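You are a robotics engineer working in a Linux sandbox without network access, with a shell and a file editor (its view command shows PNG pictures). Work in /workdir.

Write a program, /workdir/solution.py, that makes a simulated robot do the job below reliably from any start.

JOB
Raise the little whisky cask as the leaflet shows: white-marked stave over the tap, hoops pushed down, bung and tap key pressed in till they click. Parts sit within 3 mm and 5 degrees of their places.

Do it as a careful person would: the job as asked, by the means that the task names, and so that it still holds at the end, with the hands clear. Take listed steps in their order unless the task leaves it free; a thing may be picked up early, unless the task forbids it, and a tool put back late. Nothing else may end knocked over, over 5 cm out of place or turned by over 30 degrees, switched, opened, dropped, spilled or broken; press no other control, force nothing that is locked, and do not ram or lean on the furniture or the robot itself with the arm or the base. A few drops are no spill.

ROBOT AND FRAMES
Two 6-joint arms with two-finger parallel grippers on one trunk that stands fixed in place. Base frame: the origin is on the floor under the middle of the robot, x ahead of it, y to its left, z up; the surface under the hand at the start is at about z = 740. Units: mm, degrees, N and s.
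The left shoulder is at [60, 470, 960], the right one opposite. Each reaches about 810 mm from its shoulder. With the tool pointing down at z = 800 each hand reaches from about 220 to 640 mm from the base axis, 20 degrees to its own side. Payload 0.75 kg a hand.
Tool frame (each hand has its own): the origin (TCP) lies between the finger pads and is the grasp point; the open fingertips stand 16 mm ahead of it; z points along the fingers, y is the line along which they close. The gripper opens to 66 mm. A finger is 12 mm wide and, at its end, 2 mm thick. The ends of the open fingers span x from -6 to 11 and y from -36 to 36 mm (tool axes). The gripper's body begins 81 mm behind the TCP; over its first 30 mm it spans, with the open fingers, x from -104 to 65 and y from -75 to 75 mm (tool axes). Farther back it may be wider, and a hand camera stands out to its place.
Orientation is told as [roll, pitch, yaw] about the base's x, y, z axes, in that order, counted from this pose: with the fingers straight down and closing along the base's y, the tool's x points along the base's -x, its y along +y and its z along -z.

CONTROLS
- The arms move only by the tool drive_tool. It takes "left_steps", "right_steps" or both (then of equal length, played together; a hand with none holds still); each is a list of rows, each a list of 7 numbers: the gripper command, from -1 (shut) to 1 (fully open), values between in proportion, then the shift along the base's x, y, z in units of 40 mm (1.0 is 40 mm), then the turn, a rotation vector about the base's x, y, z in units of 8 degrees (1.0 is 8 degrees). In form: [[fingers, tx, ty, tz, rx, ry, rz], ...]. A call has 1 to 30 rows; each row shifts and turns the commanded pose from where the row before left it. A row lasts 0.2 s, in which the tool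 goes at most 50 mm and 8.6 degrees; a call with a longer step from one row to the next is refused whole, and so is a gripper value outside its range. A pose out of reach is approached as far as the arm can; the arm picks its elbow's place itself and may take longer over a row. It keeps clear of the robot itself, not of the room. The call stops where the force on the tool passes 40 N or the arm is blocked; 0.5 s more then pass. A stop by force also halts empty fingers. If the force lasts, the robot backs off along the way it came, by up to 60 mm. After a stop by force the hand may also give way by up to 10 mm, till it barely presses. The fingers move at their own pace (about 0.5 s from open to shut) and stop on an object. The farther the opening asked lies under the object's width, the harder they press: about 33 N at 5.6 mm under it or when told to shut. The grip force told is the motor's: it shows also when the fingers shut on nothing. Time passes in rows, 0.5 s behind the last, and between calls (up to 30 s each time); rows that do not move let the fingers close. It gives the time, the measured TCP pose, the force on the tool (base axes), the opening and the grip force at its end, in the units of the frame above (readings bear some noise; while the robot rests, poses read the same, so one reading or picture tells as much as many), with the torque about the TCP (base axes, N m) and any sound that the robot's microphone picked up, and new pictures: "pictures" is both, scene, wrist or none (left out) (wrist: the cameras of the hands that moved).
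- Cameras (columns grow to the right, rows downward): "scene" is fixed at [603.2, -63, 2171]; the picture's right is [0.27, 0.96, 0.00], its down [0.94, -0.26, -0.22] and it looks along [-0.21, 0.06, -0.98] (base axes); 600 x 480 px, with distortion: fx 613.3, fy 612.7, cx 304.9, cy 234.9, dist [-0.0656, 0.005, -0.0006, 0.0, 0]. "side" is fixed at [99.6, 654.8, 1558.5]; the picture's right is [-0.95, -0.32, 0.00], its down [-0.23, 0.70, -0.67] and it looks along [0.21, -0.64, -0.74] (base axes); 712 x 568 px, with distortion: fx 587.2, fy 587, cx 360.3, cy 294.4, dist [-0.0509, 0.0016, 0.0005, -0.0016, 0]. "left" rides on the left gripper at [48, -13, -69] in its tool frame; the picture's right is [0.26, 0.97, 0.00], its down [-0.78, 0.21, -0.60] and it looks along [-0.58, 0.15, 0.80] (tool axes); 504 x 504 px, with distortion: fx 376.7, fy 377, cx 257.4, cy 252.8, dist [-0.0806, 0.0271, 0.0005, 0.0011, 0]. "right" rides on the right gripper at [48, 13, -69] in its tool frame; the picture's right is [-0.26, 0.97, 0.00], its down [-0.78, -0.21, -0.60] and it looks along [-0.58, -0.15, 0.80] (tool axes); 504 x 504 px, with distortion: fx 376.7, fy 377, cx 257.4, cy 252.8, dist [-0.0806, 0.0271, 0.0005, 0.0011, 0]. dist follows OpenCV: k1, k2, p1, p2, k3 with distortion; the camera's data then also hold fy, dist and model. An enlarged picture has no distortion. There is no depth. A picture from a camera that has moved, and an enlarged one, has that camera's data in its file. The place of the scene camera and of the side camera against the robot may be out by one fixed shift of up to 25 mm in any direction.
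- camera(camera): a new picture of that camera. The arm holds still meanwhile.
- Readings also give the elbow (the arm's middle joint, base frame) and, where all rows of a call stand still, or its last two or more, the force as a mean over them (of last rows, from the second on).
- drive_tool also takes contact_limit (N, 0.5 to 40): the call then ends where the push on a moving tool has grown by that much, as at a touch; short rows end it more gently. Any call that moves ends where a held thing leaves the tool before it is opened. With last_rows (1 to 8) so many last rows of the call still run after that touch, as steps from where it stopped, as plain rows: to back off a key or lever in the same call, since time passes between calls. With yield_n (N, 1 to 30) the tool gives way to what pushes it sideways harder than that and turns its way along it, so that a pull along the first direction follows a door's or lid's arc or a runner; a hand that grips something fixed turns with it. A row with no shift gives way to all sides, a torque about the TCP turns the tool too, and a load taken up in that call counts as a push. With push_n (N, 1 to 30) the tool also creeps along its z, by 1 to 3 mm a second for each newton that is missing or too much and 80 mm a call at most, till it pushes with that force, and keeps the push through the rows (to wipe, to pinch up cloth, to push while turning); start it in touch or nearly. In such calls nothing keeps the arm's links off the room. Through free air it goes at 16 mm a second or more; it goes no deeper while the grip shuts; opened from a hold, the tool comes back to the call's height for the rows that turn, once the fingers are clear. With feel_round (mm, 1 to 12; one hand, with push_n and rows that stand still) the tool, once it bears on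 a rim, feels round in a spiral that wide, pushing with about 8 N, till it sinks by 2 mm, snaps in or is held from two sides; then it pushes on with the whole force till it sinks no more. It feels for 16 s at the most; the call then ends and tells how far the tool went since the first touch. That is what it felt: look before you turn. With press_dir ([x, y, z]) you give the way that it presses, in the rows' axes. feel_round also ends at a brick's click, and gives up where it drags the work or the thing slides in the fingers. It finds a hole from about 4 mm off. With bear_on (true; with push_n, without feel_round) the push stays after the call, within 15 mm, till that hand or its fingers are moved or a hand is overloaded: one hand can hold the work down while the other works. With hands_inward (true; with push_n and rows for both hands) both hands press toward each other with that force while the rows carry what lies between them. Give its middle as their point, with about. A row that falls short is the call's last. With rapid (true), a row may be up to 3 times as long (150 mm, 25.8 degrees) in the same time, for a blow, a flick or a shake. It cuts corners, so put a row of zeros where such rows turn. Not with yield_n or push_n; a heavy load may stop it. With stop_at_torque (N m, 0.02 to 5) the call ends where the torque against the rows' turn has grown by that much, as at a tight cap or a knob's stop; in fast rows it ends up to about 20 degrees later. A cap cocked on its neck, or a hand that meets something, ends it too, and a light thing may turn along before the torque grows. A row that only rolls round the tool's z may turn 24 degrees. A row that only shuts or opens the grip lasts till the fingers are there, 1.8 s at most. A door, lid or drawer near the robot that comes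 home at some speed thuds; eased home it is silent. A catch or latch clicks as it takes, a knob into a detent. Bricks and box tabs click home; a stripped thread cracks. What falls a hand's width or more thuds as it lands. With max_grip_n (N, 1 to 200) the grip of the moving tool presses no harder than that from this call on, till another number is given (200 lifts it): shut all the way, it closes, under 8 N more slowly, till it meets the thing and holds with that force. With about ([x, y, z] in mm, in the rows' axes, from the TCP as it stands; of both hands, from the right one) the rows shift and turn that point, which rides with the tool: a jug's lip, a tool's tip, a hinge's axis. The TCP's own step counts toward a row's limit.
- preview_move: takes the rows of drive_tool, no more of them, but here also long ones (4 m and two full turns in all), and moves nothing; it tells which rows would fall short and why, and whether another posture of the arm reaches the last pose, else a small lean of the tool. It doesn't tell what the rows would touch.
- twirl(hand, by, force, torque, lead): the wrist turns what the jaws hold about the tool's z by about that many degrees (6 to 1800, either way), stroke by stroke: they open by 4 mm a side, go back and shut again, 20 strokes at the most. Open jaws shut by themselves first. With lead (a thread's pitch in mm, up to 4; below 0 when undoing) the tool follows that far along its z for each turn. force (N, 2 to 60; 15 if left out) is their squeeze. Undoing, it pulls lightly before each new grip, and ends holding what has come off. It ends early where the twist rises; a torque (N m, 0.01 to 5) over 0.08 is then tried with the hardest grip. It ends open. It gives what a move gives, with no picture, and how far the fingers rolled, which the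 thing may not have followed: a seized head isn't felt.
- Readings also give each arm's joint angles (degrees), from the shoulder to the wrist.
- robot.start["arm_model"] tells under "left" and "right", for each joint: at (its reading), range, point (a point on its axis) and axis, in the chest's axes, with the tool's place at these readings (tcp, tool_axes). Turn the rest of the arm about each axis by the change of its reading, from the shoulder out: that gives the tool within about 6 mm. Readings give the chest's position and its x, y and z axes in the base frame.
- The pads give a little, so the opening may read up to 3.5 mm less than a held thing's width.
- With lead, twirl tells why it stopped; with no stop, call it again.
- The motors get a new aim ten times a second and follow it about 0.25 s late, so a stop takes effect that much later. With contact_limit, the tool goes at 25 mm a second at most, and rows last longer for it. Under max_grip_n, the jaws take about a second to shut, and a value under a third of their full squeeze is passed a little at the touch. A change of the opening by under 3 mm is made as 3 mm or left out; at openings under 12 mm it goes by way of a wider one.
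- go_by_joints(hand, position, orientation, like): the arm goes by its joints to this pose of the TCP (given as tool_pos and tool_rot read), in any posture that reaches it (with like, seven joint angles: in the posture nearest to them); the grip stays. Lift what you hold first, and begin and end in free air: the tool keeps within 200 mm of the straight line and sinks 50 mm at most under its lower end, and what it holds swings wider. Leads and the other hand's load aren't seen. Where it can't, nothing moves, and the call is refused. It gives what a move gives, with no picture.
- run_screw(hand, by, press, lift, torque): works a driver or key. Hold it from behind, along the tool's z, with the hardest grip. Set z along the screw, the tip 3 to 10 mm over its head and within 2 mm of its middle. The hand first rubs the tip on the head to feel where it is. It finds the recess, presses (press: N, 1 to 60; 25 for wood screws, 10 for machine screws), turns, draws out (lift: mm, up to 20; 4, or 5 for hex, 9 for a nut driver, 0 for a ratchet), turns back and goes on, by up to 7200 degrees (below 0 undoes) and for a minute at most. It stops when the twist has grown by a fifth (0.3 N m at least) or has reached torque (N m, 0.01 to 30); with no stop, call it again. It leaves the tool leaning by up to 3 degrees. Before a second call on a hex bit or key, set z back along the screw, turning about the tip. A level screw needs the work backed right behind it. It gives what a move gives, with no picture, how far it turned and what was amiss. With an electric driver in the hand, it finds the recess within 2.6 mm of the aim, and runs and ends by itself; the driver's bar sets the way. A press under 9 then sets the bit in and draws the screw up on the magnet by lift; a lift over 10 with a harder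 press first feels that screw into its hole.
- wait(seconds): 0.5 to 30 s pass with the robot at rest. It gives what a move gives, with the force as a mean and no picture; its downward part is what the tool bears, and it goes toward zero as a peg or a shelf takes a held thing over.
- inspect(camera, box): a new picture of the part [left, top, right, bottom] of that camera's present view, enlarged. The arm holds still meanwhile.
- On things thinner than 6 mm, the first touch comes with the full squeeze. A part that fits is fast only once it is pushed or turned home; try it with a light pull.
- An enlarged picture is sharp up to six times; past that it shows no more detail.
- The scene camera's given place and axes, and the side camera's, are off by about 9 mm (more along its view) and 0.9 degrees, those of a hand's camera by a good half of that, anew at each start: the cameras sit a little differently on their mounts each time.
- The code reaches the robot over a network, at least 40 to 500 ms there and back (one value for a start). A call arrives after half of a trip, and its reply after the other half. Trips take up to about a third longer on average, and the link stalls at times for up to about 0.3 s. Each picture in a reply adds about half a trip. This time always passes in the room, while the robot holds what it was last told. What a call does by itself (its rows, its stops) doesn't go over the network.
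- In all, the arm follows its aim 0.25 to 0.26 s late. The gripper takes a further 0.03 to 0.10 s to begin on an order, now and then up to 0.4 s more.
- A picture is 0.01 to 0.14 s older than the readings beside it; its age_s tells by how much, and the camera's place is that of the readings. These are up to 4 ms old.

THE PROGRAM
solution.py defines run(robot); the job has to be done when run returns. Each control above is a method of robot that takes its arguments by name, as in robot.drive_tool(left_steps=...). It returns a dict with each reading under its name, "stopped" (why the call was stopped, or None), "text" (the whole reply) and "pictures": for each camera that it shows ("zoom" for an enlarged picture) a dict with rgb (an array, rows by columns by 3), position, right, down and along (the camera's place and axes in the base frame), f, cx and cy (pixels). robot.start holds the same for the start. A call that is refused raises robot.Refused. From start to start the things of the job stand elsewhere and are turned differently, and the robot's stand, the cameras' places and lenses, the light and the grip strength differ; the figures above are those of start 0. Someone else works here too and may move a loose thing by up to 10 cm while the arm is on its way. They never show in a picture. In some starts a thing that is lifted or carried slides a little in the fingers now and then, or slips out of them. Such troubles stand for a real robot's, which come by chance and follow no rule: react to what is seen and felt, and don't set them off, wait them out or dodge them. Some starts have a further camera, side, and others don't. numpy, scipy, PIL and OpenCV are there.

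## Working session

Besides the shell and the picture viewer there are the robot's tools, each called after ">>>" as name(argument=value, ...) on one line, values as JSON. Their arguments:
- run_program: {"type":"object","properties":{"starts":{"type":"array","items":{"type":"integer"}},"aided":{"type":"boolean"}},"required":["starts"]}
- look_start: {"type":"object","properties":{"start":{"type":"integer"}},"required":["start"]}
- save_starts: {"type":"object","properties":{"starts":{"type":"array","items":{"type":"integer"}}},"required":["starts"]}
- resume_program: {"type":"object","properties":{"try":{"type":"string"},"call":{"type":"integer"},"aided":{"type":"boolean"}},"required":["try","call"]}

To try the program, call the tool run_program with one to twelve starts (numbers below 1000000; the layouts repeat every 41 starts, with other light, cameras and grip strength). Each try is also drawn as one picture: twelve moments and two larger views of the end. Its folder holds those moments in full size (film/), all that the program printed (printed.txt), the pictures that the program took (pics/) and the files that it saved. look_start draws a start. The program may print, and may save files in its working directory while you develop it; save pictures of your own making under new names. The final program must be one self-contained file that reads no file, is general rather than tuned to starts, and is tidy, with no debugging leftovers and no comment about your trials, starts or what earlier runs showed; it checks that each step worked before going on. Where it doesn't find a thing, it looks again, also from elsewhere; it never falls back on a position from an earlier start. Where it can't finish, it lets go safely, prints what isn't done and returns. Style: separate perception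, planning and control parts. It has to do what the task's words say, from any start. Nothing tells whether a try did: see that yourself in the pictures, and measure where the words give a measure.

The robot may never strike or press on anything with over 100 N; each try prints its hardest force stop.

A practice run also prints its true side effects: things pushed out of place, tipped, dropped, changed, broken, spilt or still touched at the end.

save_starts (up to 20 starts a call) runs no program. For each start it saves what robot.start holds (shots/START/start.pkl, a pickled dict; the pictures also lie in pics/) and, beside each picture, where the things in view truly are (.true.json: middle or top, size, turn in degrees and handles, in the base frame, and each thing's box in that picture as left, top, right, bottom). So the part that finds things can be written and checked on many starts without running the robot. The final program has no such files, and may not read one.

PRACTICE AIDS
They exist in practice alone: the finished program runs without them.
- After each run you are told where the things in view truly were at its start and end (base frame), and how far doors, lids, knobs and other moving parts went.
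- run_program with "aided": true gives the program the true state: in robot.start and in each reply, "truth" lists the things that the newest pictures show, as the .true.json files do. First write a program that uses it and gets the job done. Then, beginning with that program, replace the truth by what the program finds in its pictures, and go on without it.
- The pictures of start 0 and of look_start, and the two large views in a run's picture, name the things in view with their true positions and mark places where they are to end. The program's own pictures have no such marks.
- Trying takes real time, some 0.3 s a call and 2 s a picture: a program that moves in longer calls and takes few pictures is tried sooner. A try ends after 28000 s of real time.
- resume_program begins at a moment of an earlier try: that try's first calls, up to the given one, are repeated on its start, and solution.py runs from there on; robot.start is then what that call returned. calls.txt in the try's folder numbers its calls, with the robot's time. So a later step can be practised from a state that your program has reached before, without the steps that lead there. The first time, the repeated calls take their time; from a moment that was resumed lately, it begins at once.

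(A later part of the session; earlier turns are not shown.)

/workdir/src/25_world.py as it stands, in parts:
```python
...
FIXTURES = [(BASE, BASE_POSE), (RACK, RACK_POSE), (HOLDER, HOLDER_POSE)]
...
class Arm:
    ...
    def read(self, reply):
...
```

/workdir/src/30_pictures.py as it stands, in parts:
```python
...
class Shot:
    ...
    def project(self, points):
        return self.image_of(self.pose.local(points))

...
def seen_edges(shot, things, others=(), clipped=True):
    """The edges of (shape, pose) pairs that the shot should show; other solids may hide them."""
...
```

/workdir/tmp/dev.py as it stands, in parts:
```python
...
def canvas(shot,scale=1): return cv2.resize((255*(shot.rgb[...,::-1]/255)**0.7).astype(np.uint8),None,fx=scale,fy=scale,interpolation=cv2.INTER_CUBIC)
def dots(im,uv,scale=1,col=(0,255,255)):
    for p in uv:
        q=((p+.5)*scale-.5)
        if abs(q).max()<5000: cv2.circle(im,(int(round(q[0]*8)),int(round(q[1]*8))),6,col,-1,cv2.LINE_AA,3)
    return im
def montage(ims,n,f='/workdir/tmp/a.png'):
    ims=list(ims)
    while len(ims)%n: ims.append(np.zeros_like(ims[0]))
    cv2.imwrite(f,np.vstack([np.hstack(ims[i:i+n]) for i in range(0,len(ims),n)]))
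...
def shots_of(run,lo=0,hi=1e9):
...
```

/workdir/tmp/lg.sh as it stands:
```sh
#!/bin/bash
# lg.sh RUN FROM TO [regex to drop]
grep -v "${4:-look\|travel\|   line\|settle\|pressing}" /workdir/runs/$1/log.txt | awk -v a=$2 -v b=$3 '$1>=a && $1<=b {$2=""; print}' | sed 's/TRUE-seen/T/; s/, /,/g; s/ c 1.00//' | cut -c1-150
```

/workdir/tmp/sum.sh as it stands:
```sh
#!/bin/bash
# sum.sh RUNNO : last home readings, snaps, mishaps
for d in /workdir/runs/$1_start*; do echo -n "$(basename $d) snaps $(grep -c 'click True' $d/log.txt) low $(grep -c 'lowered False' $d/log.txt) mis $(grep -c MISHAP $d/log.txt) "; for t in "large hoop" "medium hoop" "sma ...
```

>>> run_program(starts=[23,24,25,26,27,28,29,30,31,33,34,35], aided=true)

```text
start 23: the program ran to its end; ended at 956 s after 379 calls; force stops 0; side effects: none; picture: runs/022_start23/film.png
truly, at the start (base frame, mm): marked tap stave middle [411.0, 231.0, 815.0], turned 0.0 degrees; oak stave middle [475.0, 416.0, 815.0], turned 0.0 degrees; oak stave middle [475.0, 379.0, 815.0], turned 0.0 degrees; oak stave middle [475.0, 342.0, 815.0], turned 0.0 degrees; oak stave middle [475.0, 305.0, 815.0], turned 0.0 degrees; oak stave middle [475.0, 268.0, 815.0], turned 0.0 degrees; oak stave middle [475.0, 231.0, 815.0], turned 0.0 degrees; oak stave middle [411.0, 416.0, 815.0], turned 0.0 degrees; oak stave middle [411.0, 379.0, 815.0], turned 0.0 degrees; oak stave middle [411.0, 342.0, 815.0], turned 0.0 degrees; oak stave middle [411.0, 305.0, 815.0], turned 0.0 degrees; oak stave middle [411.0, 268.0, 815.0], turned 0.0 degrees; large hoop middle [319.0, -106.0, 747.0], turned 102.0 degrees; medium hoop middle [501.0, -72.0, 747.0], turned 180.0 degrees; small hoop middle [299.0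, 394.0, 747.0], turned 77.0 degrees; cask lid middle [280.0, 241.0, 757.0], turned 94.0 degrees
truly, at the end (base frame, mm): marked tap stave middle [411.0, 231.0, 815.0], turned 0.0 degrees; oak stave middle [475.0, 416.0, 815.0], turned 0.0 degrees; oak stave middle [475.0, 379.0, 815.0], turned 0.0 degrees; oak stave middle [319.0, 62.0, 804.0], turned 112.0 degrees; oak stave middle [475.0, 305.0, 815.0], turned 0.0 degrees; oak stave middle [475.0, 268.0, 815.0], turned 0.0 degrees; oak stave middle [475.0, 231.0, 815.0], turned 0.0 degrees; oak stave middle [411.0, 416.0, 815.0], turned 0.0 degrees; oak stave middle [411.0, 379.0, 815.0], turned 0.0 degrees; oak stave middle [411.0, 342.0, 815.0], turned 0.0 degrees; oak stave middle [411.0, 305.0, 815.0], turned 0.0 degrees; oak stave middle [411.0, 268.0, 815.0], turned 0.0 degrees; large hoop middle [319.0, -106.0, 747.0], turned 102.0 degrees; medium hoop middle [501.0, -72.0, 747.0], turned 180.0 degrees; small hoop middle [299.0, 394.0, 747.0], turned 77.0 degrees; cask lid middle [280.0, 241.0, 757.0], turned 94.0 degrees
Stopped, as the stave was not found. Not done: raising the staves, closing the ring, fitting the large hoop, fitting the medium hoop, fitting the small hoop, pressing in the lid, pressing in the bung, pressing in the tap key.
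calls 379 sim 955.8 real 723

start 24: the program ran to its end; ended at 1388 s after 788 calls; force stops 0; side effects: none; picture: runs/022_start24/film.png
truly, at the start (base frame, mm): marked tap stave middle [411.0, 130.0, 815.0], turned 0.0 degrees; oak stave middle [475.0, 315.0, 815.0], turned 0.0 degrees; oak stave middle [475.0, 278.0, 815.0], turned 0.0 degrees; oak stave middle [475.0, 241.0, 815.0], turned 0.0 degrees; oak stave middle [475.0, 204.0, 815.0], turned 0.0 degrees; oak stave middle [475.0, 167.0, 815.0], turned 0.0 degrees; oak stave middle [475.0, 130.0, 815.0], turned 0.0 degrees; oak stave middle [411.0, 315.0, 815.0], turned 0.0 degrees; oak stave middle [411.0, 278.0, 815.0], turned 0.0 degrees; oak stave middle [411.0, 241.0, 815.0], turned 0.0 degrees; oak stave middle [411.0, 204.0, 815.0], turned 0.0 degrees; oak stave middle [411.0, 167.0, 815.0], turned 0.0 degrees; large hoop middle [305.0, -170.0, 747.0], turned 90.0 degrees; medium hoop middle [483.0, -198.0, 747.0], turned 16.0 degrees; small hoop middle [305.0, 295.0, 747.0], turned 75.0 degrees; cask lid middle [295.0, 138.0, 757.0], turned 89.0 degrees
truly, at the end (base frame, mm): marked tap stave middle [345.0, -5.0, 872.0], turned -91.0 degrees; oak stave middle [352.0, -33.0, 872.0], turned -60.0 degrees; oak stave middle [372.0, 43.0, 872.0], turned -150.0 degrees; oak stave middle [448.0, 23.0, 872.0], turned 120.0 degrees; oak stave middle [428.0, 43.0, 872.0], turned 150.0 degrees; oak stave middle [400.0, 50.0, 872.0], turned -180.0 degrees; oak stave middle [352.0, 23.0, 872.0], turned -121.0 degrees; oak stave middle [428.0, -53.0, 872.0], turned 30.0 degrees; oak stave middle [448.0, -33.0, 872.0], turned 60.0 degrees; oak stave middle [400.0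, -61.0, 872.0], turned 0.0 degrees; oak stave middle [373.0, -53.0, 872.0], turned -30.0 degrees; oak stave middle [456.0, -5.0, 872.0], turned 90.0 degrees; large hoop middle [400.0, -5.0, 843.0], turned 47.0 degrees; medium hoop middle [400.0, -5.0, 882.0], turned 104.0 degrees; small hoop middle [400.0, -5.0, 923.0], turned -156.0 degrees; cask lid middle [400.0, -5.0, 951.0], turned -9.0 degrees
Stopped, as a pose is out of reach. Not done: pressing in the bung, pressing in the tap key.
calls 788 sim 1388.4 real 1364

start 25: the program ran to its end; ended at 1890 s after 917 calls; force stops 0; side effects: none; picture: runs/022_start25/film.png
truly, at the start (base frame, mm): marked tap stave middle [411.0, 131.0, 815.0], turned 0.0 degrees; oak stave middle [475.0, 316.0, 815.0], turned 0.0 degrees; oak stave middle [475.0, 279.0, 815.0], turned 0.0 degrees; oak stave middle [475.0, 242.0, 815.0], turned 0.0 degrees; oak stave middle [475.0, 205.0, 815.0], turned 0.0 degrees; oak stave middle [475.0, 168.0, 815.0], turned 0.0 degrees; oak stave middle [475.0, 131.0, 815.0], turned 0.0 degrees; oak stave middle [411.0, 316.0, 815.0], turned 0.0 degrees; oak stave middle [411.0, 279.0, 815.0], turned 0.0 degrees; oak stave middle [411.0, 242.0, 815.0], turned 0.0 degrees; oak stave middle [411.0, 205.0, 815.0], turned 0.0 degrees; oak stave middle [411.0, 168.0, 815.0], turned 0.0 degrees; large hoop middle [297.0, -175.0, 747.0], turned 84.0 degrees; medium hoop middle [467.0, -194.0, 747.0], turned 92.0 degrees; small hoop middle [272.0, 288.0, 747.0], turned 88.0 degrees; cask lid middle [292.0, 133.0, 757.0], turned 90.0 degrees
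truly, at the end (base frame, mm): marked tap stave middle [345.0, -5.0, 872.0], turned -90.0 degrees; oak stave middle [352.0, -33.0, 872.0], turned -60.0 degrees; oak stave middle [373.0, 43.0, 872.0], turned -150.0 degrees; oak stave middle [448.0, 23.0, 872.0], turned 120.0 degrees; oak stave middle [428.0, 43.0, 872.0], turned 150.0 degrees; oak stave middle [401.0, 50.0, 872.0], turned -180.0 degrees; oak stave middle [352.0, 22.0, 872.0], turned -120.0 degrees; oak stave middle [428.0, -53.0, 872.0], turned 30.0 degrees; oak stave middle [449.0, -33.0, 872.0], turned 60.0 degrees; oak stave middle [400.0, -60.0, 872.0], turned 0.0 degrees; oak stave middle [373.0, -53.0, 872.0], turned -30.0 degrees; oak stave middle [456.0, -5.0, 872.0], turned 90.0 degrees; large hoop middle [401.0, -5.0, 844.0], turned 24.0 degrees; medium hoop middle [400.0, -5.0, 883.0], turned 176.0 degrees; small hoop middle [400.0, -5.0, 922.0], turned -55.0 degrees; cask lid middle [401.0, -6.0, 951.0], turned -160.0 degrees
calls 917 sim 1889.8 real 1791

start 26: the program ran to its end; ended at 1818 s after 816 calls; force stops 0; side effects: none; picture: runs/022_start26/film.png
truly, at the start (base frame, mm): marked tap stave middle [411.0, 330.0, 815.0], turned 0.0 degrees; oak stave middle [475.0, 515.0, 815.0], turned 0.0 degrees; oak stave middle [475.0, 478.0, 815.0], turned 0.0 degrees; oak stave middle [475.0, 441.0, 815.0], turned 0.0 degrees; oak stave middle [475.0, 404.0, 815.0], turned 0.0 degrees; oak stave middle [475.0, 367.0, 815.0], turned 0.0 degrees; oak stave middle [475.0, 330.0, 815.0], turned 0.0 degrees; oak stave middle [411.0, 515.0, 815.0], turned 0.0 degrees; oak stave middle [411.0, 478.0, 815.0], turned 0.0 degrees; oak stave middle [411.0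, 441.0, 815.0], turned 0.0 degrees; oak stave middle [411.0, 404.0, 815.0], turned 0.0 degrees; oak stave middle [411.0, 367.0, 815.0], turned 0.0 degrees; large hoop middle [335.0, 23.0, 747.0], turned -91.0 degrees; medium hoop middle [504.0, -24.0, 747.0], turned 10.0 degrees; small hoop middle [293.0, 491.0, 747.0], turned 84.0 degrees; cask lid middle [295.0, 347.0, 757.0], turned 92.0 degrees
truly, at the end (base frame, mm): marked tap stave middle [345.0, 195.0, 872.0], turned -90.0 degrees; oak stave middle [352.0, 223.0, 872.0], turned -120.0 degrees; oak stave middle [373.0, 243.0, 872.0], turned -150.0 degrees; oak stave middle [400.0, 251.0, 872.0], turned 180.0 degrees; oak stave middle [428.0, 243.0, 872.0], turned 150.0 degrees; oak stave middle [373.0, 147.0, 872.0], turned -30.0 degrees; oak stave middle [400.0, 140.0, 872.0], turned 0.0 degrees; oak stave middle [448.0, 167.0, 872.0], turned 60.0 degrees; oak stave middle [455.0, 194.0, 872.0], turned 90.0 degrees; oak stave middle [448.0, 223.0, 872.0], turned 120.0 degrees; oak stave middle [428.0, 147.0, 872.0], turned 30.0 degrees; oak stave middle [352.0, 167.0, 872.0], turned -60.0 degrees; large hoop middle [400.0, 195.0, 844.0], turned 100.0 degrees; medium hoop middle [400.0, 195.0, 884.0], turned 0.0 degrees; small hoop middle [400.0, 195.0, 922.0], turned -159.0 degrees; cask lid middle [401.0, 194.0, 951.0], turned 6.0 degrees
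calls 816 sim 1817.6 real 1802

start 27: the program ran to its end; ended at 1928 s after 809 calls; force stops 0; side effects: none; picture: runs/022_start27/film.png
truly, at the start (base frame, mm): marked tap stave middle [411.0, 231.0, 815.0], turned 0.0 degrees; oak stave middle [475.0, 416.0, 815.0], turned 0.0 degrees; oak stave middle [475.0, 379.0, 815.0], turned 0.0 degrees; oak stave middle [475.0, 342.0, 815.0], turned 0.0 degrees; oak stave middle [475.0, 305.0, 815.0], turned 0.0 degrees; oak stave middle [475.0, 268.0, 815.0], turned 0.0 degrees; oak stave middle [475.0, 231.0, 815.0], turned 0.0 degrees; oak stave middle [411.0, 416.0, 815.0], turned 0.0 degrees; oak stave middle [411.0, 379.0, 815.0], turned 0.0 degrees; oak stave middle [411.0, 342.0, 815.0], turned 0.0 degrees; oak stave middle [411.0, 305.0, 815.0], turned 0.0 degrees; oak stave middle [411.0, 268.0, 815.0], turned 0.0 degrees; large hoop middle [327.0, -75.0, 747.0], turned 87.0 degrees; medium hoop middle [551.0, -165.0, 747.0], turned -69.0 degrees; small hoop middle [302.0, 406.0, 747.0], turned 97.0 degrees; cask lid middle [292.0, 233.0, 757.0], turned 90.0 degrees
truly, at the end (base frame, mm): marked tap stave middle [345.0, 95.0, 872.0], turned -90.0 degrees; oak stave middle [372.0, 143.0, 872.0], turned -150.0 degrees; oak stave middle [400.0, 150.0, 872.0], turned -180.0 degrees; oak stave middle [448.0, 67.0, 872.0], turned 60.0 degrees; oak stave middle [455.0, 95.0, 872.0], turned 90.0 degrees; oak stave middle [448.0, 123.0, 872.0], turned 120.0 degrees; oak stave middle [427.0, 143.0, 872.0], turned 150.0 degrees; oak stave middle [352.0, 123.0, 872.0], turned -120.0 degrees; oak stave middle [428.0, 47.0, 872.0], turned 30.0 degrees; oak stave middle [352.0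, 67.0, 872.0], turned -60.0 degrees; oak stave middle [373.0, 47.0, 872.0], turned -30.0 degrees; oak stave middle [400.0, 40.0, 872.0], turned 0.0 degrees; large hoop middle [400.0, 95.0, 843.0], turned -162.0 degrees; medium hoop middle [400.0, 95.0, 883.0], turned -26.0 degrees; small hoop middle [400.0, 95.0, 923.0], turned 169.0 degrees; cask lid middle [400.0, 96.0, 951.0], turned 122.0 degrees
calls 809 sim 1927.7 real 1771

start 28: the program ran to its end; ended at 1897 s after 972 calls; force stops 0; side effects: none; picture: runs/022_start28/film.png
truly, at the start (base frame, mm): marked tap stave middle [411.0, 130.0, 815.0], turned 0.0 degrees; oak stave middle [475.0, 315.0, 815.0], turned 0.0 degrees; oak stave middle [475.0, 278.0, 815.0], turned 0.0 degrees; oak stave middle [475.0, 241.0, 815.0], turned 0.0 degrees; oak stave middle [475.0, 204.0, 815.0], turned 0.0 degrees; oak stave middle [475.0, 167.0, 815.0], turned 0.0 degrees; oak stave middle [475.0, 130.0, 815.0], turned 0.0 degrees; oak stave middle [411.0, 315.0, 815.0], turned 0.0 degrees; oak stave middle [411.0, 278.0, 815.0], turned 0.0 degrees; oak stave middle [411.0, 241.0, 815.0], turned 0.0 degrees; oak stave middle [411.0, 204.0, 815.0], turned 0.0 degrees; oak stave middle [411.0, 167.0, 815.0], turned 0.0 degrees; large hoop middle [286.0, -168.0, 747.0], turned 94.0 degrees; medium hoop middle [535.0, -243.0, 747.0], turned -85.0 degrees; small hoop middle [281.0, 292.0, 747.0], turned 99.0 degrees; cask lid middle [287.0, 148.0, 757.0], turned 89.0 degrees
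truly, at the end (base frame, mm): marked tap stave middle [345.0, -5.0, 872.0], turned -90.0 degrees; oak stave middle [352.0, -33.0, 872.0], turned -60.0 degrees; oak stave middle [400.0, 50.0, 872.0], turned 180.0 degrees; oak stave middle [449.0, 22.0, 872.0], turned 120.0 degrees; oak stave middle [428.0, 43.0, 872.0], turned 150.0 degrees; oak stave middle [372.0, 43.0, 872.0], turned -150.0 degrees; oak stave middle [352.0, 22.0, 872.0], turned -120.0 degrees; oak stave middle [428.0, -53.0, 872.0], turned 30.0 degrees; oak stave middle [448.0, -33.0, 872.0], turned 60.0 degrees; oak stave middle [400.0, -60.0, 872.0], turned 0.0 degrees; oak stave middle [372.0, -53.0, 872.0], turned -30.0 degrees; oak stave middle [456.0, -6.0, 872.0], turned 90.0 degrees; large hoop middle [401.0, -5.0, 843.0], turned -33.0 degrees; medium hoop middle [400.0, -5.0, 883.0], turned -27.0 degrees; small hoop middle [400.0, -5.0, 922.0], turned -100.0 degrees; cask lid middle [401.0, -5.0, 951.0], turned -177.0 degrees
Trying again: the tap key is no longer where it was
calls 972 sim 1897.0 real 1872

start 29: the program ran to its end; ended at 1967 s after 920 calls; force stops 0; side effects: none; picture: runs/022_start29/film.png
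truly, at the start (base frame, mm): marked tap stave middle [411.0, 280.0, 815.0], turned 0.0 degrees; oak stave middle [475.0, 465.0, 815.0], turned 0.0 degrees; oak stave middle [475.0, 428.0, 815.0], turned 0.0 degrees; oak stave middle [475.0, 391.0, 815.0], turned 0.0 degrees; oak stave middle [475.0, 354.0, 815.0], turned 0.0 degrees; oak stave middle [475.0, 317.0, 815.0], turned 0.0 degrees; oak stave middle [475.0, 280.0, 815.0], turned 0.0 degrees; oak stave middle [411.0, 465.0, 815.0], turned 0.0 degrees; oak stave middle [411.0, 428.0, 815.0], turned 0.0 degrees; oak stave middle [411.0, 391.0, 815.0], turned 0.0 degrees; oak stave middle [411.0, 354.0, 815.0], turned 0.0 degrees; oak stave middle [411.0, 317.0, 815.0], turned 0.0 degrees; large hoop middle [300.0, -36.0, 747.0], turned 109.0 degrees; medium hoop middle [476.0, -29.0, 747.0], turned 78.0 degrees; small hoop middle [291.0, 446.0, 747.0], turned 110.0 degrees; cask lid middle [292.0, 283.0, 757.0], turned 90.0 degrees
truly, at the end (base frame, mm): marked tap stave middle [345.0, 145.0, 872.0], turned -90.0 degrees; oak stave middle [400.0, 200.0, 872.0], turned 180.0 degrees; oak stave middle [352.0, 172.0, 872.0], turned -120.0 degrees; oak stave middle [448.0, 173.0, 872.0], turned 120.0 degrees; oak stave middle [448.0, 117.0, 872.0], turned 60.0 degrees; oak stave middle [427.0, 97.0, 872.0], turned 30.0 degrees; oak stave middle [428.0, 193.0, 872.0], turned 150.0 degrees; oak stave middle [372.0, 192.0, 872.0], turned -150.0 degrees; oak stave middle [455.0, 145.0, 872.0], turned 90.0 degrees; oak stave middle [400.0, 90.0, 872.0], turned 0.0 degrees; oak stave middle [372.0, 97.0, 872.0], turned -30.0 degrees; oak stave middle [352.0, 117.0, 872.0], turned -60.0 degrees; large hoop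 middle [400.0, 145.0, 845.0], turned -45.0 degrees; medium hoop middle [400.0, 145.0, 884.0], turned 103.0 degrees; small hoop middle [400.0, 145.0, 923.0], turned -129.0 degrees; cask lid middle [400.0, 144.0, 951.0], turned 122.0 degrees
calls 920 sim 1967.1 real 1895

start 30: the program ran to its end; ended at 1726 s after 842 calls; force stops 0; side effects: none; picture: runs/022_start30/film.png
truly, at the start (base frame, mm): marked tap stave middle [411.0, 280.0, 815.0], turned 0.0 degrees; oak stave middle [475.0, 465.0, 815.0], turned 0.0 degrees; oak stave middle [475.0, 428.0, 815.0], turned 0.0 degrees; oak stave middle [475.0, 391.0, 815.0], turned 0.0 degrees; oak stave middle [475.0, 354.0, 815.0], turned 0.0 degrees; oak stave middle [475.0, 317.0, 815.0], turned 0.0 degrees; oak stave middle [475.0, 280.0, 815.0], turned 0.0 degrees; oak stave middle [411.0, 465.0, 815.0], turned 0.0 degrees; oak stave middle [411.0, 428.0, 815.0], turned 0.0 degrees; oak stave middle [411.0, 391.0, 815.0], turned 0.0 degrees; oak stave middle [411.0, 354.0, 815.0], turned 0.0 degrees; oak stave middle [411.0, 317.0, 815.0], turned 0.0 degrees; large hoop middle [347.0, -22.0, 747.0], turned -9.0 degrees; medium hoop middle [570.0, 166.0, 747.0], turned -92.0 degrees; small hoop middle [287.0, 454.0, 747.0], turned -82.0 degrees; cask lid middle [272.0, 294.0, 757.0], turned 87.0 degrees
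truly, at the end (base frame, mm): marked tap stave middle [345.0, 145.0, 872.0], turned -90.0 degrees; oak stave middle [372.0, 193.0, 872.0], turned -150.0 degrees; oak stave middle [400.0, 201.0, 872.0], turned -180.0 degrees; oak stave middle [455.0, 145.0, 872.0], turned 90.0 degrees; oak stave middle [428.0, 97.0, 872.0], turned 30.0 degrees; oak stave middle [448.0, 117.0, 872.0], turned 60.0 degrees; oak stave middle [448.0, 173.0, 872.0], turned 120.0 degrees; oak stave middle [352.0, 173.0, 872.0], turned -120.0 degrees; oak stave middle [428.0, 193.0, 872.0], turned 150.0 degrees; oak stave middle [400.0, 90.0, 872.0], turned 0.0 degrees; oak stave middle [373.0, 97.0, 872.0], turned -30.0 degrees; oak stave middle [352.0, 117.0, 872.0], turned -60.0 degrees; large hoop middle [400.0, 145.0, 844.0], turned -19.0 degrees; medium hoop middle [400.0, 145.0, 883.0], turned -159.0 degrees; small hoop middle [400.0, 145.0, 921.0], turned 111.0 degrees; cask lid middle [401.0, 145.0, 951.0], turned 133.0 degrees
Trying again: the large hoop is not in the fingers
calls 842 sim 1726.3 real 1641

start 31: the program ran to its end; ended at 1924 s after 911 calls; force stops 0; side effects: none; picture: runs/022_start31/film.png
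truly, at the start (base frame, mm): marked tap stave middle [461.0, 131.0, 815.0], turned 0.0 degrees; oak stave middle [525.0, 316.0, 815.0], turned 0.0 degrees; oak stave middle [525.0, 279.0, 815.0], turned 0.0 degrees; oak stave middle [525.0, 242.0, 815.0], turned 0.0 degrees; oak stave middle [525.0, 205.0, 815.0], turned 0.0 degrees; oak stave middle [525.0, 168.0, 815.0], turned 0.0 degrees; oak stave middle [525.0, 131.0, 815.0], turned 0.0 degrees; oak stave middle [461.0, 316.0, 815.0], turned 0.0 degrees; oak stave middle [461.0, 279.0, 815.0], turned 0.0 degrees; oak stave middle [461.0, 242.0, 815.0], turned 0.0 degrees; oak stave middle [461.0, 205.0, 815.0], turned 0.0 degrees; oak stave middle [461.0, 168.0, 815.0], turned 0.0 degrees; large hoop middle [355.0, -199.0, 747.0], turned 173.0 degrees; medium hoop middle [596.0, -206.0, 747.0], turned -3.0 degrees; small hoop middle [628.0, 216.0, 747.0], turned 85.0 degrees; cask lid middle [347.0, 175.0, 757.0], turned 106.0 degrees
truly, at the end (base frame, mm): marked tap stave middle [395.0, -5.0, 872.0], turned -90.0 degrees; oak stave middle [423.0, 43.0, 872.0], turned -150.0 degrees; oak stave middle [478.0, 43.0, 872.0], turned 150.0 degrees; oak stave middle [506.0, -5.0, 872.0], turned 90.0 degrees; oak stave middle [423.0, -53.0, 872.0], turned -30.0 degrees; oak stave middle [402.0, -32.0, 872.0], turned -60.0 degrees; oak stave middle [402.0, 23.0, 872.0], turned -120.0 degrees; oak stave middle [498.0, -32.0, 872.0], turned 60.0 degrees; oak stave middle [478.0, -53.0, 872.0], turned 30.0 degrees; oak stave middle [498.0, 23.0, 872.0], turned 120.0 degrees; oak stave middle [450.0, 51.0, 872.0], turned -180.0 degrees; oak stave middle [450.0, -60.0, 872.0], turned 0.0 degrees; large hoop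 middle [450.0, -4.0, 843.0], turned 146.0 degrees; medium hoop middle [450.0, -5.0, 883.0], turned 21.0 degrees; small hoop middle [450.0, -5.0, 921.0], turned 72.0 degrees; cask lid middle [451.0, -5.0, 951.0], turned 22.0 degrees
calls 911 sim 1923.6 real 1749

start 33: the program ran to its end; ended at 1554 s after 777 calls; force stops 0; side effects: none; picture: runs/022_start33/film.png
truly, at the start (base frame, mm): marked tap stave middle [461.0, 230.0, 815.0], turned 0.0 degrees; oak stave middle [525.0, 415.0, 815.0], turned 0.0 degrees; oak stave middle [525.0, 378.0, 815.0], turned 0.0 degrees; oak stave middle [525.0, 341.0, 815.0], turned 0.0 degrees; oak stave middle [525.0, 304.0, 815.0], turned 0.0 degrees; oak stave middle [525.0, 267.0, 815.0], turned 0.0 degrees; oak stave middle [525.0, 230.0, 815.0], turned 0.0 degrees; oak stave middle [461.0, 415.0, 815.0], turned 0.0 degrees; oak stave middle [461.0, 378.0, 815.0], turned 0.0 degrees; oak stave middle [461.0, 341.0, 815.0], turned 0.0 degrees; oak stave middle [461.0, 304.0, 815.0], turned 0.0 degrees; oak stave middle [461.0, 267.0, 815.0], turned 0.0 degrees; large hoop middle [381.0, -79.0, 747.0], turned 98.0 degrees; medium hoop middle [613.0, 120.0, 747.0], turned -80.0 degrees; small hoop middle [329.0, 402.0, 747.0], turned 83.0 degrees; cask lid middle [335.0, 244.0, 757.0], turned 89.0 degrees
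truly, at the end (base frame, mm): marked tap stave middle [395.0, 95.0, 872.0], turned -90.0 degrees; oak stave middle [402.0, 123.0, 872.0], turned -120.0 degrees; oak stave middle [450.0, 151.0, 872.0], turned -180.0 degrees; oak stave middle [498.0, 123.0, 872.0], turned 120.0 degrees; oak stave middle [506.0, 94.0, 872.0], turned 90.0 degrees; oak stave middle [402.0, 67.0, 872.0], turned -60.0 degrees; oak stave middle [478.0, 143.0, 872.0], turned 150.0 degrees; oak stave middle [423.0, 143.0, 872.0], turned -150.0 degrees; oak stave middle [423.0, 47.0, 872.0], turned -30.0 degrees; oak stave middle [450.0, 40.0, 872.0], turned 0.0 degrees; oak stave middle [498.0, 67.0, 872.0], turned 60.0 degrees; oak stave middle [478.0, 47.0, 872.0], turned 30.0 degrees; large hoop middle [450.0, 95.0, 843.0], turned 41.0 degrees; medium hoop middle [450.0, 95.0, 883.0], turned -73.0 degrees; small hoop middle [450.0, 95.0, 923.0], turned -22.0 degrees; cask lid middle [450.0, 95.0, 951.0], turned 69.0 degrees
calls 777 sim 1554.4 real 1504

start 34: the program ran to its end; ended at 1879 s after 842 calls; force stops 0; side effects: none; picture: runs/022_start34/film.png
truly, at the start (base frame, mm): marked tap stave middle [411.0, 130.0, 815.0], turned 0.0 degrees; oak stave middle [475.0, 315.0, 815.0], turned 0.0 degrees; oak stave middle [475.0, 278.0, 815.0], turned 0.0 degrees; oak stave middle [475.0, 241.0, 815.0], turned 0.0 degrees; oak stave middle [475.0, 204.0, 815.0], turned 0.0 degrees; oak stave middle [475.0, 167.0, 815.0], turned 0.0 degrees; oak stave middle [475.0, 130.0, 815.0], turned 0.0 degrees; oak stave middle [411.0, 315.0, 815.0], turned 0.0 degrees; oak stave middle [411.0, 278.0, 815.0], turned 0.0 degrees; oak stave middle [411.0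, 241.0, 815.0], turned 0.0 degrees; oak stave middle [411.0, 204.0, 815.0], turned 0.0 degrees; oak stave middle [411.0, 167.0, 815.0], turned 0.0 degrees; large hoop middle [283.0, -183.0, 747.0], turned 86.0 degrees; medium hoop middle [525.0, -297.0, 747.0], turned 104.0 degrees; small hoop middle [288.0, 280.0, 747.0], turned 99.0 degrees; cask lid middle [284.0, 136.0, 757.0], turned 91.0 degrees
truly, at the end (base frame, mm): marked tap stave middle [345.0, -5.0, 872.0], turned -91.0 degrees; oak stave middle [352.0, -33.0, 872.0], turned -60.0 degrees; oak stave middle [372.0, 43.0, 872.0], turned -150.0 degrees; oak stave middle [448.0, 23.0, 872.0], turned 120.0 degrees; oak stave middle [428.0, 43.0, 872.0], turned 150.0 degrees; oak stave middle [400.0, 50.0, 872.0], turned -180.0 degrees; oak stave middle [352.0, 22.0, 872.0], turned -120.0 degrees; oak stave middle [448.0, -33.0, 872.0], turned 60.0 degrees; oak stave middle [428.0, -53.0, 872.0], turned 31.0 degrees; oak stave middle [401.0, -61.0, 872.0], turned 1.0 degrees; oak stave middle [374.0, -54.0, 872.0], turned -29.0 degrees; oak stave middle [455.0, -5.0, 872.0], turned 90.0 degrees; large hoop middle [400.0, -5.0, 843.0], turned 7.0 degrees; medium hoop middle [400.0, -5.0, 883.0], turned -158.0 degrees; small hoop middle [552.0, 88.0, 758.0], turned 163.0 degrees; cask lid middle [284.0, 136.0, 757.0], turned 91.0 degrees
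Trying again: stopped in row 28 (left hand): the held thing left the tool; the commanded pose is now the measured one
Stopped, as the small hoop was not found. Not done: fitting the small hoop, pressing in the lid, pressing in the bung, pressing in the tap key.
calls 842 sim 1879.0 real 1566

start 35: the program ran to its end; ended at 1603 s after 869 calls; force stops 0; side effects: none; picture: runs/022_start35/film.png
truly, at the start (base frame, mm): marked tap stave middle [461.0, 231.0, 815.0], turned 0.0 degrees; oak stave middle [525.0, 416.0, 815.0], turned 0.0 degrees; oak stave middle [525.0, 379.0, 815.0], turned 0.0 degrees; oak stave middle [525.0, 342.0, 815.0], turned 0.0 degrees; oak stave middle [525.0, 305.0, 815.0], turned 0.0 degrees; oak stave middle [525.0, 268.0, 815.0], turned 0.0 degrees; oak stave middle [525.0, 231.0, 815.0], turned 0.0 degrees; oak stave middle [461.0, 416.0, 815.0], turned 0.0 degrees; oak stave middle [461.0, 379.0, 815.0], turned 0.0 degrees; oak stave middle [461.0, 342.0, 815.0], turned 0.0 degrees; oak stave middle [461.0, 305.0, 815.0], turned 0.0 degrees; oak stave middle [461.0, 268.0, 815.0], turned 0.0 degrees; large hoop middle [414.0, -82.0, 747.0], turned -94.0 degrees; medium hoop middle [584.0, -84.0, 747.0], turned -83.0 degrees; small hoop middle [349.0, 407.0, 747.0], turned 101.0 degrees; cask lid middle [358.0, 239.0, 757.0], turned 85.0 degrees
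truly, at the end (base frame, mm): marked tap stave middle [395.0, 95.0, 872.0], turned -90.0 degrees; oak stave middle [402.0, 123.0, 872.0], turned -120.0 degrees; oak stave middle [450.0, 151.0, 872.0], turned 180.0 degrees; oak stave middle [402.0, 67.0, 872.0], turned -60.0 degrees; oak stave middle [506.0, 95.0, 872.0], turned 90.0 degrees; oak stave middle [498.0, 123.0, 872.0], turned 120.0 degrees; oak stave middle [478.0, 143.0, 872.0], turned 150.0 degrees; oak stave middle [422.0, 143.0, 872.0], turned -150.0 degrees; oak stave middle [423.0, 47.0, 872.0], turned -30.0 degrees; oak stave middle [498.0, 67.0, 872.0], turned 60.0 degrees; oak stave middle [478.0, 47.0, 872.0], turned 30.0 degrees; oak stave middle [450.0, 40.0, 872.0], turned 0.0 degrees; large hoop middle [450.0, 95.0, 843.0], turned -35.0 degrees; medium hoop middle [450.0, 95.0, 882.0], turned -86.0 degrees; small hoop middle [450.0, 95.0, 922.0], turned -8.0 degrees; cask lid middle [451.0, 95.0, 951.0], turned -114.0 degrees
calls 869 sim 1602.8 real 1597
```

```bash
cd /workdir; tmp/sum.sh 022; tmp/lg.sh 022_start23 30 90 'look\|travel\|settle' | head -50; echo; tmp/lg.sh 022_start24 765 790 'look'
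```

```text
022_start23 snaps 0 low 2 mis 3 
022_start24 snaps 0 low 0 mis 3 [0.2,-0.8,-2.8] [-0.5,0.5,1.4] [1.0,-0.2,-3.0] [0.2,-0.0,-0.2] [9.2,0.1,0.5] 
022_start25 snaps 2 low 0 mis 0 [1.5,-0.8,-0.6] [0.0,-0.3,-2.7] [0.1,-0.9,-2.4] [0.4,0.1,0.0] [0.2,-0.5,-1.1] [0.7,-1.5,-1.8,0.4] 
022_start26 snaps 2 low 1 mis 0 [1.3,-2.1,-0.7] [1.4,-1.7,-1.8] [0.5,0.1,-3.1] [0.5,-0.2,-0.0] [-0.2,-0.0,0.0] [0.7,-1.2,0.1,-1.3] 
022_start27 snaps 2 low 1 mis 0 [1.1,-2.1,0.1] [0.3,0.6,-0.7] [0.1,1.4,2.3] [0.4,-0.1,0.2] [0.1,-0.2,0.1] [0.7,-1.1,-1.1,0.3] 
022_start28 snaps 2 low 0 mis 1 [0.9,0.4,-1.1] [0.4,-0.2,-0.2] [-0.1,0.1,0.6] [0.4,-0.3,0.1] [0.0,-0.6,-0.0] [0.5,-1.0,-0.3,0.5] 
022_start29 snaps 2 low 0 mis 0 [1.6,1.0,1.7] [1.1,2.9,0.5] [0.1,-0.7,-0.1] [0.4,-0.1,-0.0] [-0.5,-0.5,0.2] [0.8,-0.4,-1.2,-0.2] 
022_start30 snaps 2 low 0 mis 1 [1.3,1.2,0.0] [0.4,-0.1,-1.7] [-1.0,-0.6,-1.2] [0.7,-0.3,0.6] [-0.3,-0.5,0.4] [1.1,-0.3,0.2,-0.9] 
022_start31 snaps 2 low 0 mis 0 [0.4,-1.6,-1.8] [0.9,-1.2,-1.1] [-1.0,-0.7,-0.3] [0.4,0.0,0.0] [-0.0,-0.2,0.4] [0.7,-0.9,0.6,-0.1] 
022_start33 snaps 2 low 1 mis 0 [0.8,-0.4,-0.2] [0.2,-2.6,-0.4] [0.6,0.0,0.0] [0.3,-0.3,-0.0] [0.8,-0.2,0.7] [0.4,-0.7,0.5,-0.2] 
022_start34 snaps 0 low 0 mis 4 [0.6,-1.3,-0.8] [0.7,0.3,1.3] [4.1,22.6,-12.9] 
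022_start35 snaps 2 low 1 mis 0 [0.3,0.4,1.4] [-0.0,-1.8,1.0] [-0.5,-1.3,-0.9] [0.4,-0.2,0.0] [1.4,-0.8,-2.6] [0.8,-1.1,0.3,0.2] 
47  LEAFLET None
48  CHECKPOINT before finding the parts
48  SEARCH ['lid','large hoop','medium hoop','small hoop','bung','tap key']
54  FOUND lid [-120.0,146.1,-0.0] yaw 19 tilt 0 T [-0.0,-0.2,0.0] tilt 0
54  FOUND small hoop [-101.4,299.1,0.1] yaw -119 tilt 0 T [0.4,-0.2,-0.1] tilt 0
62  FOUND medium hoop [101.0,-168.1,0.1] yaw -160 tilt 0 T [0.0,1.0,-0.1] tilt 0
62  FOUND bung [112.9,74.7,-0.1] yaw -117 tilt 0
70  FOUND large hoop [-81.3,-202.4,0.1] yaw 123 tilt 0 T [0.3,1.3,-0.1] tilt 0
74  FOUND tap key [60.9,-342.7,12.5] yaw 177 tilt 103
75  CHECKPOINT before raising the staves
75  TAKE left stave7>0 grip 26 slant 0 [75.0,246.9,5.0] yaw 0 tilt 0
77  at_rest stave7>0 1 sup 0.74 n 39 [74.8,246.9,5.0] yaw -0 tilt 0 T [0.2,0.2,0.0] tilt 0
79  line left err [0.5,-1.6,0.9] F [-0.3,-0.6,1.3] w 20.4
83  shut 7.6
84  line left err [0.7,-0.2,-0.1] F [0.4,0.5,-4.0] w 7.6
90  in_fingers 2 sup 0.51 n 76 [7.3,0.6,-1.8,0.4,-3.0,0.3] T [-0.1,2.1,1.1] tilt 4

765  in_fingers 2 sup 0.77 n 115 [0.5,-0.0,0.1,-0.1,-0.1,0.0]
766  line right err [0.0,0.5,1.1] F [-4.4,-5.6,-2.1] w 26.5
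766  settle err [0.0,0.5,1.1,0.2,0.1,0.1]
767  line right err [-0.0,0.3,-0.9] F [5.6,7.6,2.0] w 26.5
767  settle err [-0.0,0.3,-0.9,0.2,-0.0,0.2]
768  line right err [0.7,-0.0,4.4] F [-2.1,-3.2,-0.4] w 26.5
769  line right err [0.9,0.1,3.6] F [-1.4,-2.1,4.5] w 26.5
769  lowered True [1.1,0.4,1.6,0.3,-0.3,0.1]
771  line right err [0.5,0.3,-1.4] F [0.8,1.5,-2.6] w 44.6
773  travel right err [-0.4,-0.1,-0.9] q [61,29,56,-16,79,29]
776  travel left err [-1.3,0.1,0.2] q [-31,37,60,-58,84,-118]
777  at_rest bung 2 sup 0.80 n 149 home[0.4,-0.0,9.2,0.1,0.5,-0.0]
777  TAKE right bung grip 9 slant 9 home[0.4,0.1,9.2,0.0,0.5,-0.0]
777  MISHAP a pose is out of reach
779  line right err [-0.0,-1.1,-1.1] F [1.9,1.4,-2.7] w 65.9
780  TAKE right bung grip 9 slant 9 home[0.4,0.1,9.2,0.0,0.5,-0.0]
780  MISHAP a pose is out of reach
782  line right err [2.7,0.3,-0.2] F [-2.3,-5.4,-3.2] w 65.9
783  TAKE right bung grip 9 slant 9 home[0.4,0.1,9.2,0.0,0.5,-0.0]
783  MISHAP a pose is out of reach
785  line right err [0.4,0.2,-0.6] F [-3.0,-6.2,-4.9] w 65.9
787  travel left err [0.0,-0.7,1.6] q [0,-40,110,0,85,0]
788  travel right err [-0.4,0.5,0.5] q [0,-40,110,0,85,0]
```

```bash
cd /workdir && tmp/lg.sh 022_start23 0 47 'travel' | cut -c1-60 | paste - - - ; tmp/lg.sh 022_start23 90 135 'look\|travel\|settle'; cat > tmp/c9.py <<'E'
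exec(open('/workdir/tmp/dev.py').read())
S=shots_of('022_start23',0,92); ims=[]
for sh in S[:3]+S[8:10]+S[-1:]:
    ims.append(dots(canvas(sh),sh.project(seen_edges(sh,FIXTURES,[])[:,:3]))); print(sh.n,end=' ')
montage(ims,3)
E
python tmp/c9.py
```

```text
5  look left True miss 97.9 doubt 2.2	9  look right True miss 25.3 doubt 4.3	11  look right False miss 0.0 doubt 12.0
13  look right True miss 14.1 doubt 1.6	15  look right False miss 0.0 doubt 3.4	17  look right False miss 0.0 doubt 2.9
19  look right False miss 0.0 doubt 3.4	21  look right False miss 0.0 doubt 2.9	23  look right False miss 0.0 doubt 3.4
25  look right False miss 0.0 doubt 2.9	27  look right False miss 0.0 doubt 3.4	29  look right False miss 0.0 doubt 2.9
31  look right False miss 0.0 doubt 3.4	33  look right False miss 0.0 doubt 2.9	35  look right False miss 0.0 doubt 3.4
37  look right False miss 0.0 doubt 2.9	39  look left True miss 1.8 doubt 1.3	43  look left True miss 1.4 doubt 1.2
47  look left True miss 0.9 doubt 1.1	47  LEAFLET None	
90  in_fingers 2 sup 0.51 n 76 [7.3,0.6,-1.8,0.4,-3.0,0.3] T [-0.1,2.1,1.1] tilt 4
91  line left err [0.5,-0.8,-1.3] F [-3.6,4.6,-2.4] w 7.6
92  line left err [0.7,-0.5,-1.9] F [-3.3,5.4,-1.5] w 7.6
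96  line left err [-0.3,0.1,0.5] F [-5.4,5.1,-2.1] w 7.6
97  line left err [-0.3,-6.3,20.9] F [2.1,-2.6,23.9] w 7.8
98  line left err [-0.7,-6.4,21.5] F [-0.9,-1.6,22.2] w 7.8
98  lowered False [5.7,-13.0,19.2,-2.6,-3.8,-0.0]
99  line left err [1.4,1.1,-1.2] F [-3.7,4.6,-2.1] w 7.6
100  line left err [-0.1,1.8,0.2] F [5.0,-7.4,-0.1] w 7.6
103  in_fingers 2 sup 0.53 n 74 [-8.9,-0.6,1.6,-0.2,4.1,-0.1] T [-0.0,4.0,2.0] tilt 11
104  line left err [-0.2,1.6,-1.0] F [4.0,-5.3,0.1] w 7.6
105  line left err [-0.4,0.1,-0.8] F [-3.6,3.9,-1.9] w 7.6
106  line left err [-1.9,-1.3,-1.5] F [-4.7,4.0,-1.7] w 7.6
107  line left err [-1.8,-1.2,0.1] F [3.8,-6.8,0.1] w 7.6
108  line left err [-1.2,-0.2,-0.3] F [-3.6,4.4,-1.5] w 7.6
109  line left err [-1.2,-2.2,-0.4] F [3.3,-5.4,0.0] w 7.6
110  line left err [1.5,-6.9,20.7] F [1.7,-4.8,25.8] w 8.0
111  line left err [0.3,-6.0,21.4] F [-3.5,1.0,21.5] w 7.8
111  lowered False [5.8,-12.9,19.2,-2.8,-3.4,-0.0]
112  line left err [2.2,1.4,-1.5] F [-3.4,4.2,-0.7] w 7.6
113  line left err [1.2,1.8,-1.8] F [4.2,-4.3,0.7] w 7.6
116  in_fingers 2 sup 0.50 n 76 BAD [-15.4,0.6,1.8,0.1,9.3,0.9] T [-0.2,4.9,2.5] tilt 13
118  in_fingers 3 sup 0.43 n 123 BAD [-15.4,0.3,1.8,0.3,6.8,0.1] T [0.4,1.7,2.1] tilt 13
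119  line left err [0.9,1.5,-0.5] F [0.5,0.9,-2.1] w 7.6
120  line left err [0.6,0.9,-1.5] F [-2.8,3.8,-2.1] w 7.6
122  line left err [-1.4,-0.5,-2.3] F [-5.3,5.3,-1.5] w 7.6
123  line left err [-1.3,-0.3,-0.9] F [-4.6,5.7,-1.6] w 7.6
124  line left err [-2.0,-0.9,-1.6] F [4.0,-5.8,0.0] w 7.6
125  line left err [-1.1,0.7,-2.0] F [-4.6,4.8,-1.7] w 7.6
126  line left err [-0.2,-2.7,4.1] F [2.3,-2.9,11.0] w 7.6
127  line left err [-0.7,-2.1,5.3] F [3.9,-6.1,4.9] w 7.6
128  line left err [-0.5,-1.7,4.4] F [-3.7,2.2,4.3] w 7.6
129  line left err [-0.4,-1.9,5.2] F [-0.4,-0.4,6.8] w 7.6
129  lowered True [0.9,-3.3,3.1,-0.6,-0.5,-0.3]
131  line left err [0.7,2.2,-1.3] F [1.2,-0.2,-3.6] w 19.6
133  at_rest stave7>0 1 sup 0.43 n 54 BAD home[-3.6,-0.6,-0.5,5.3,-0.0,-0.1] T [-18.5,-36.7,-68.2] tilt 145
5 9 11 23 25 90 
```

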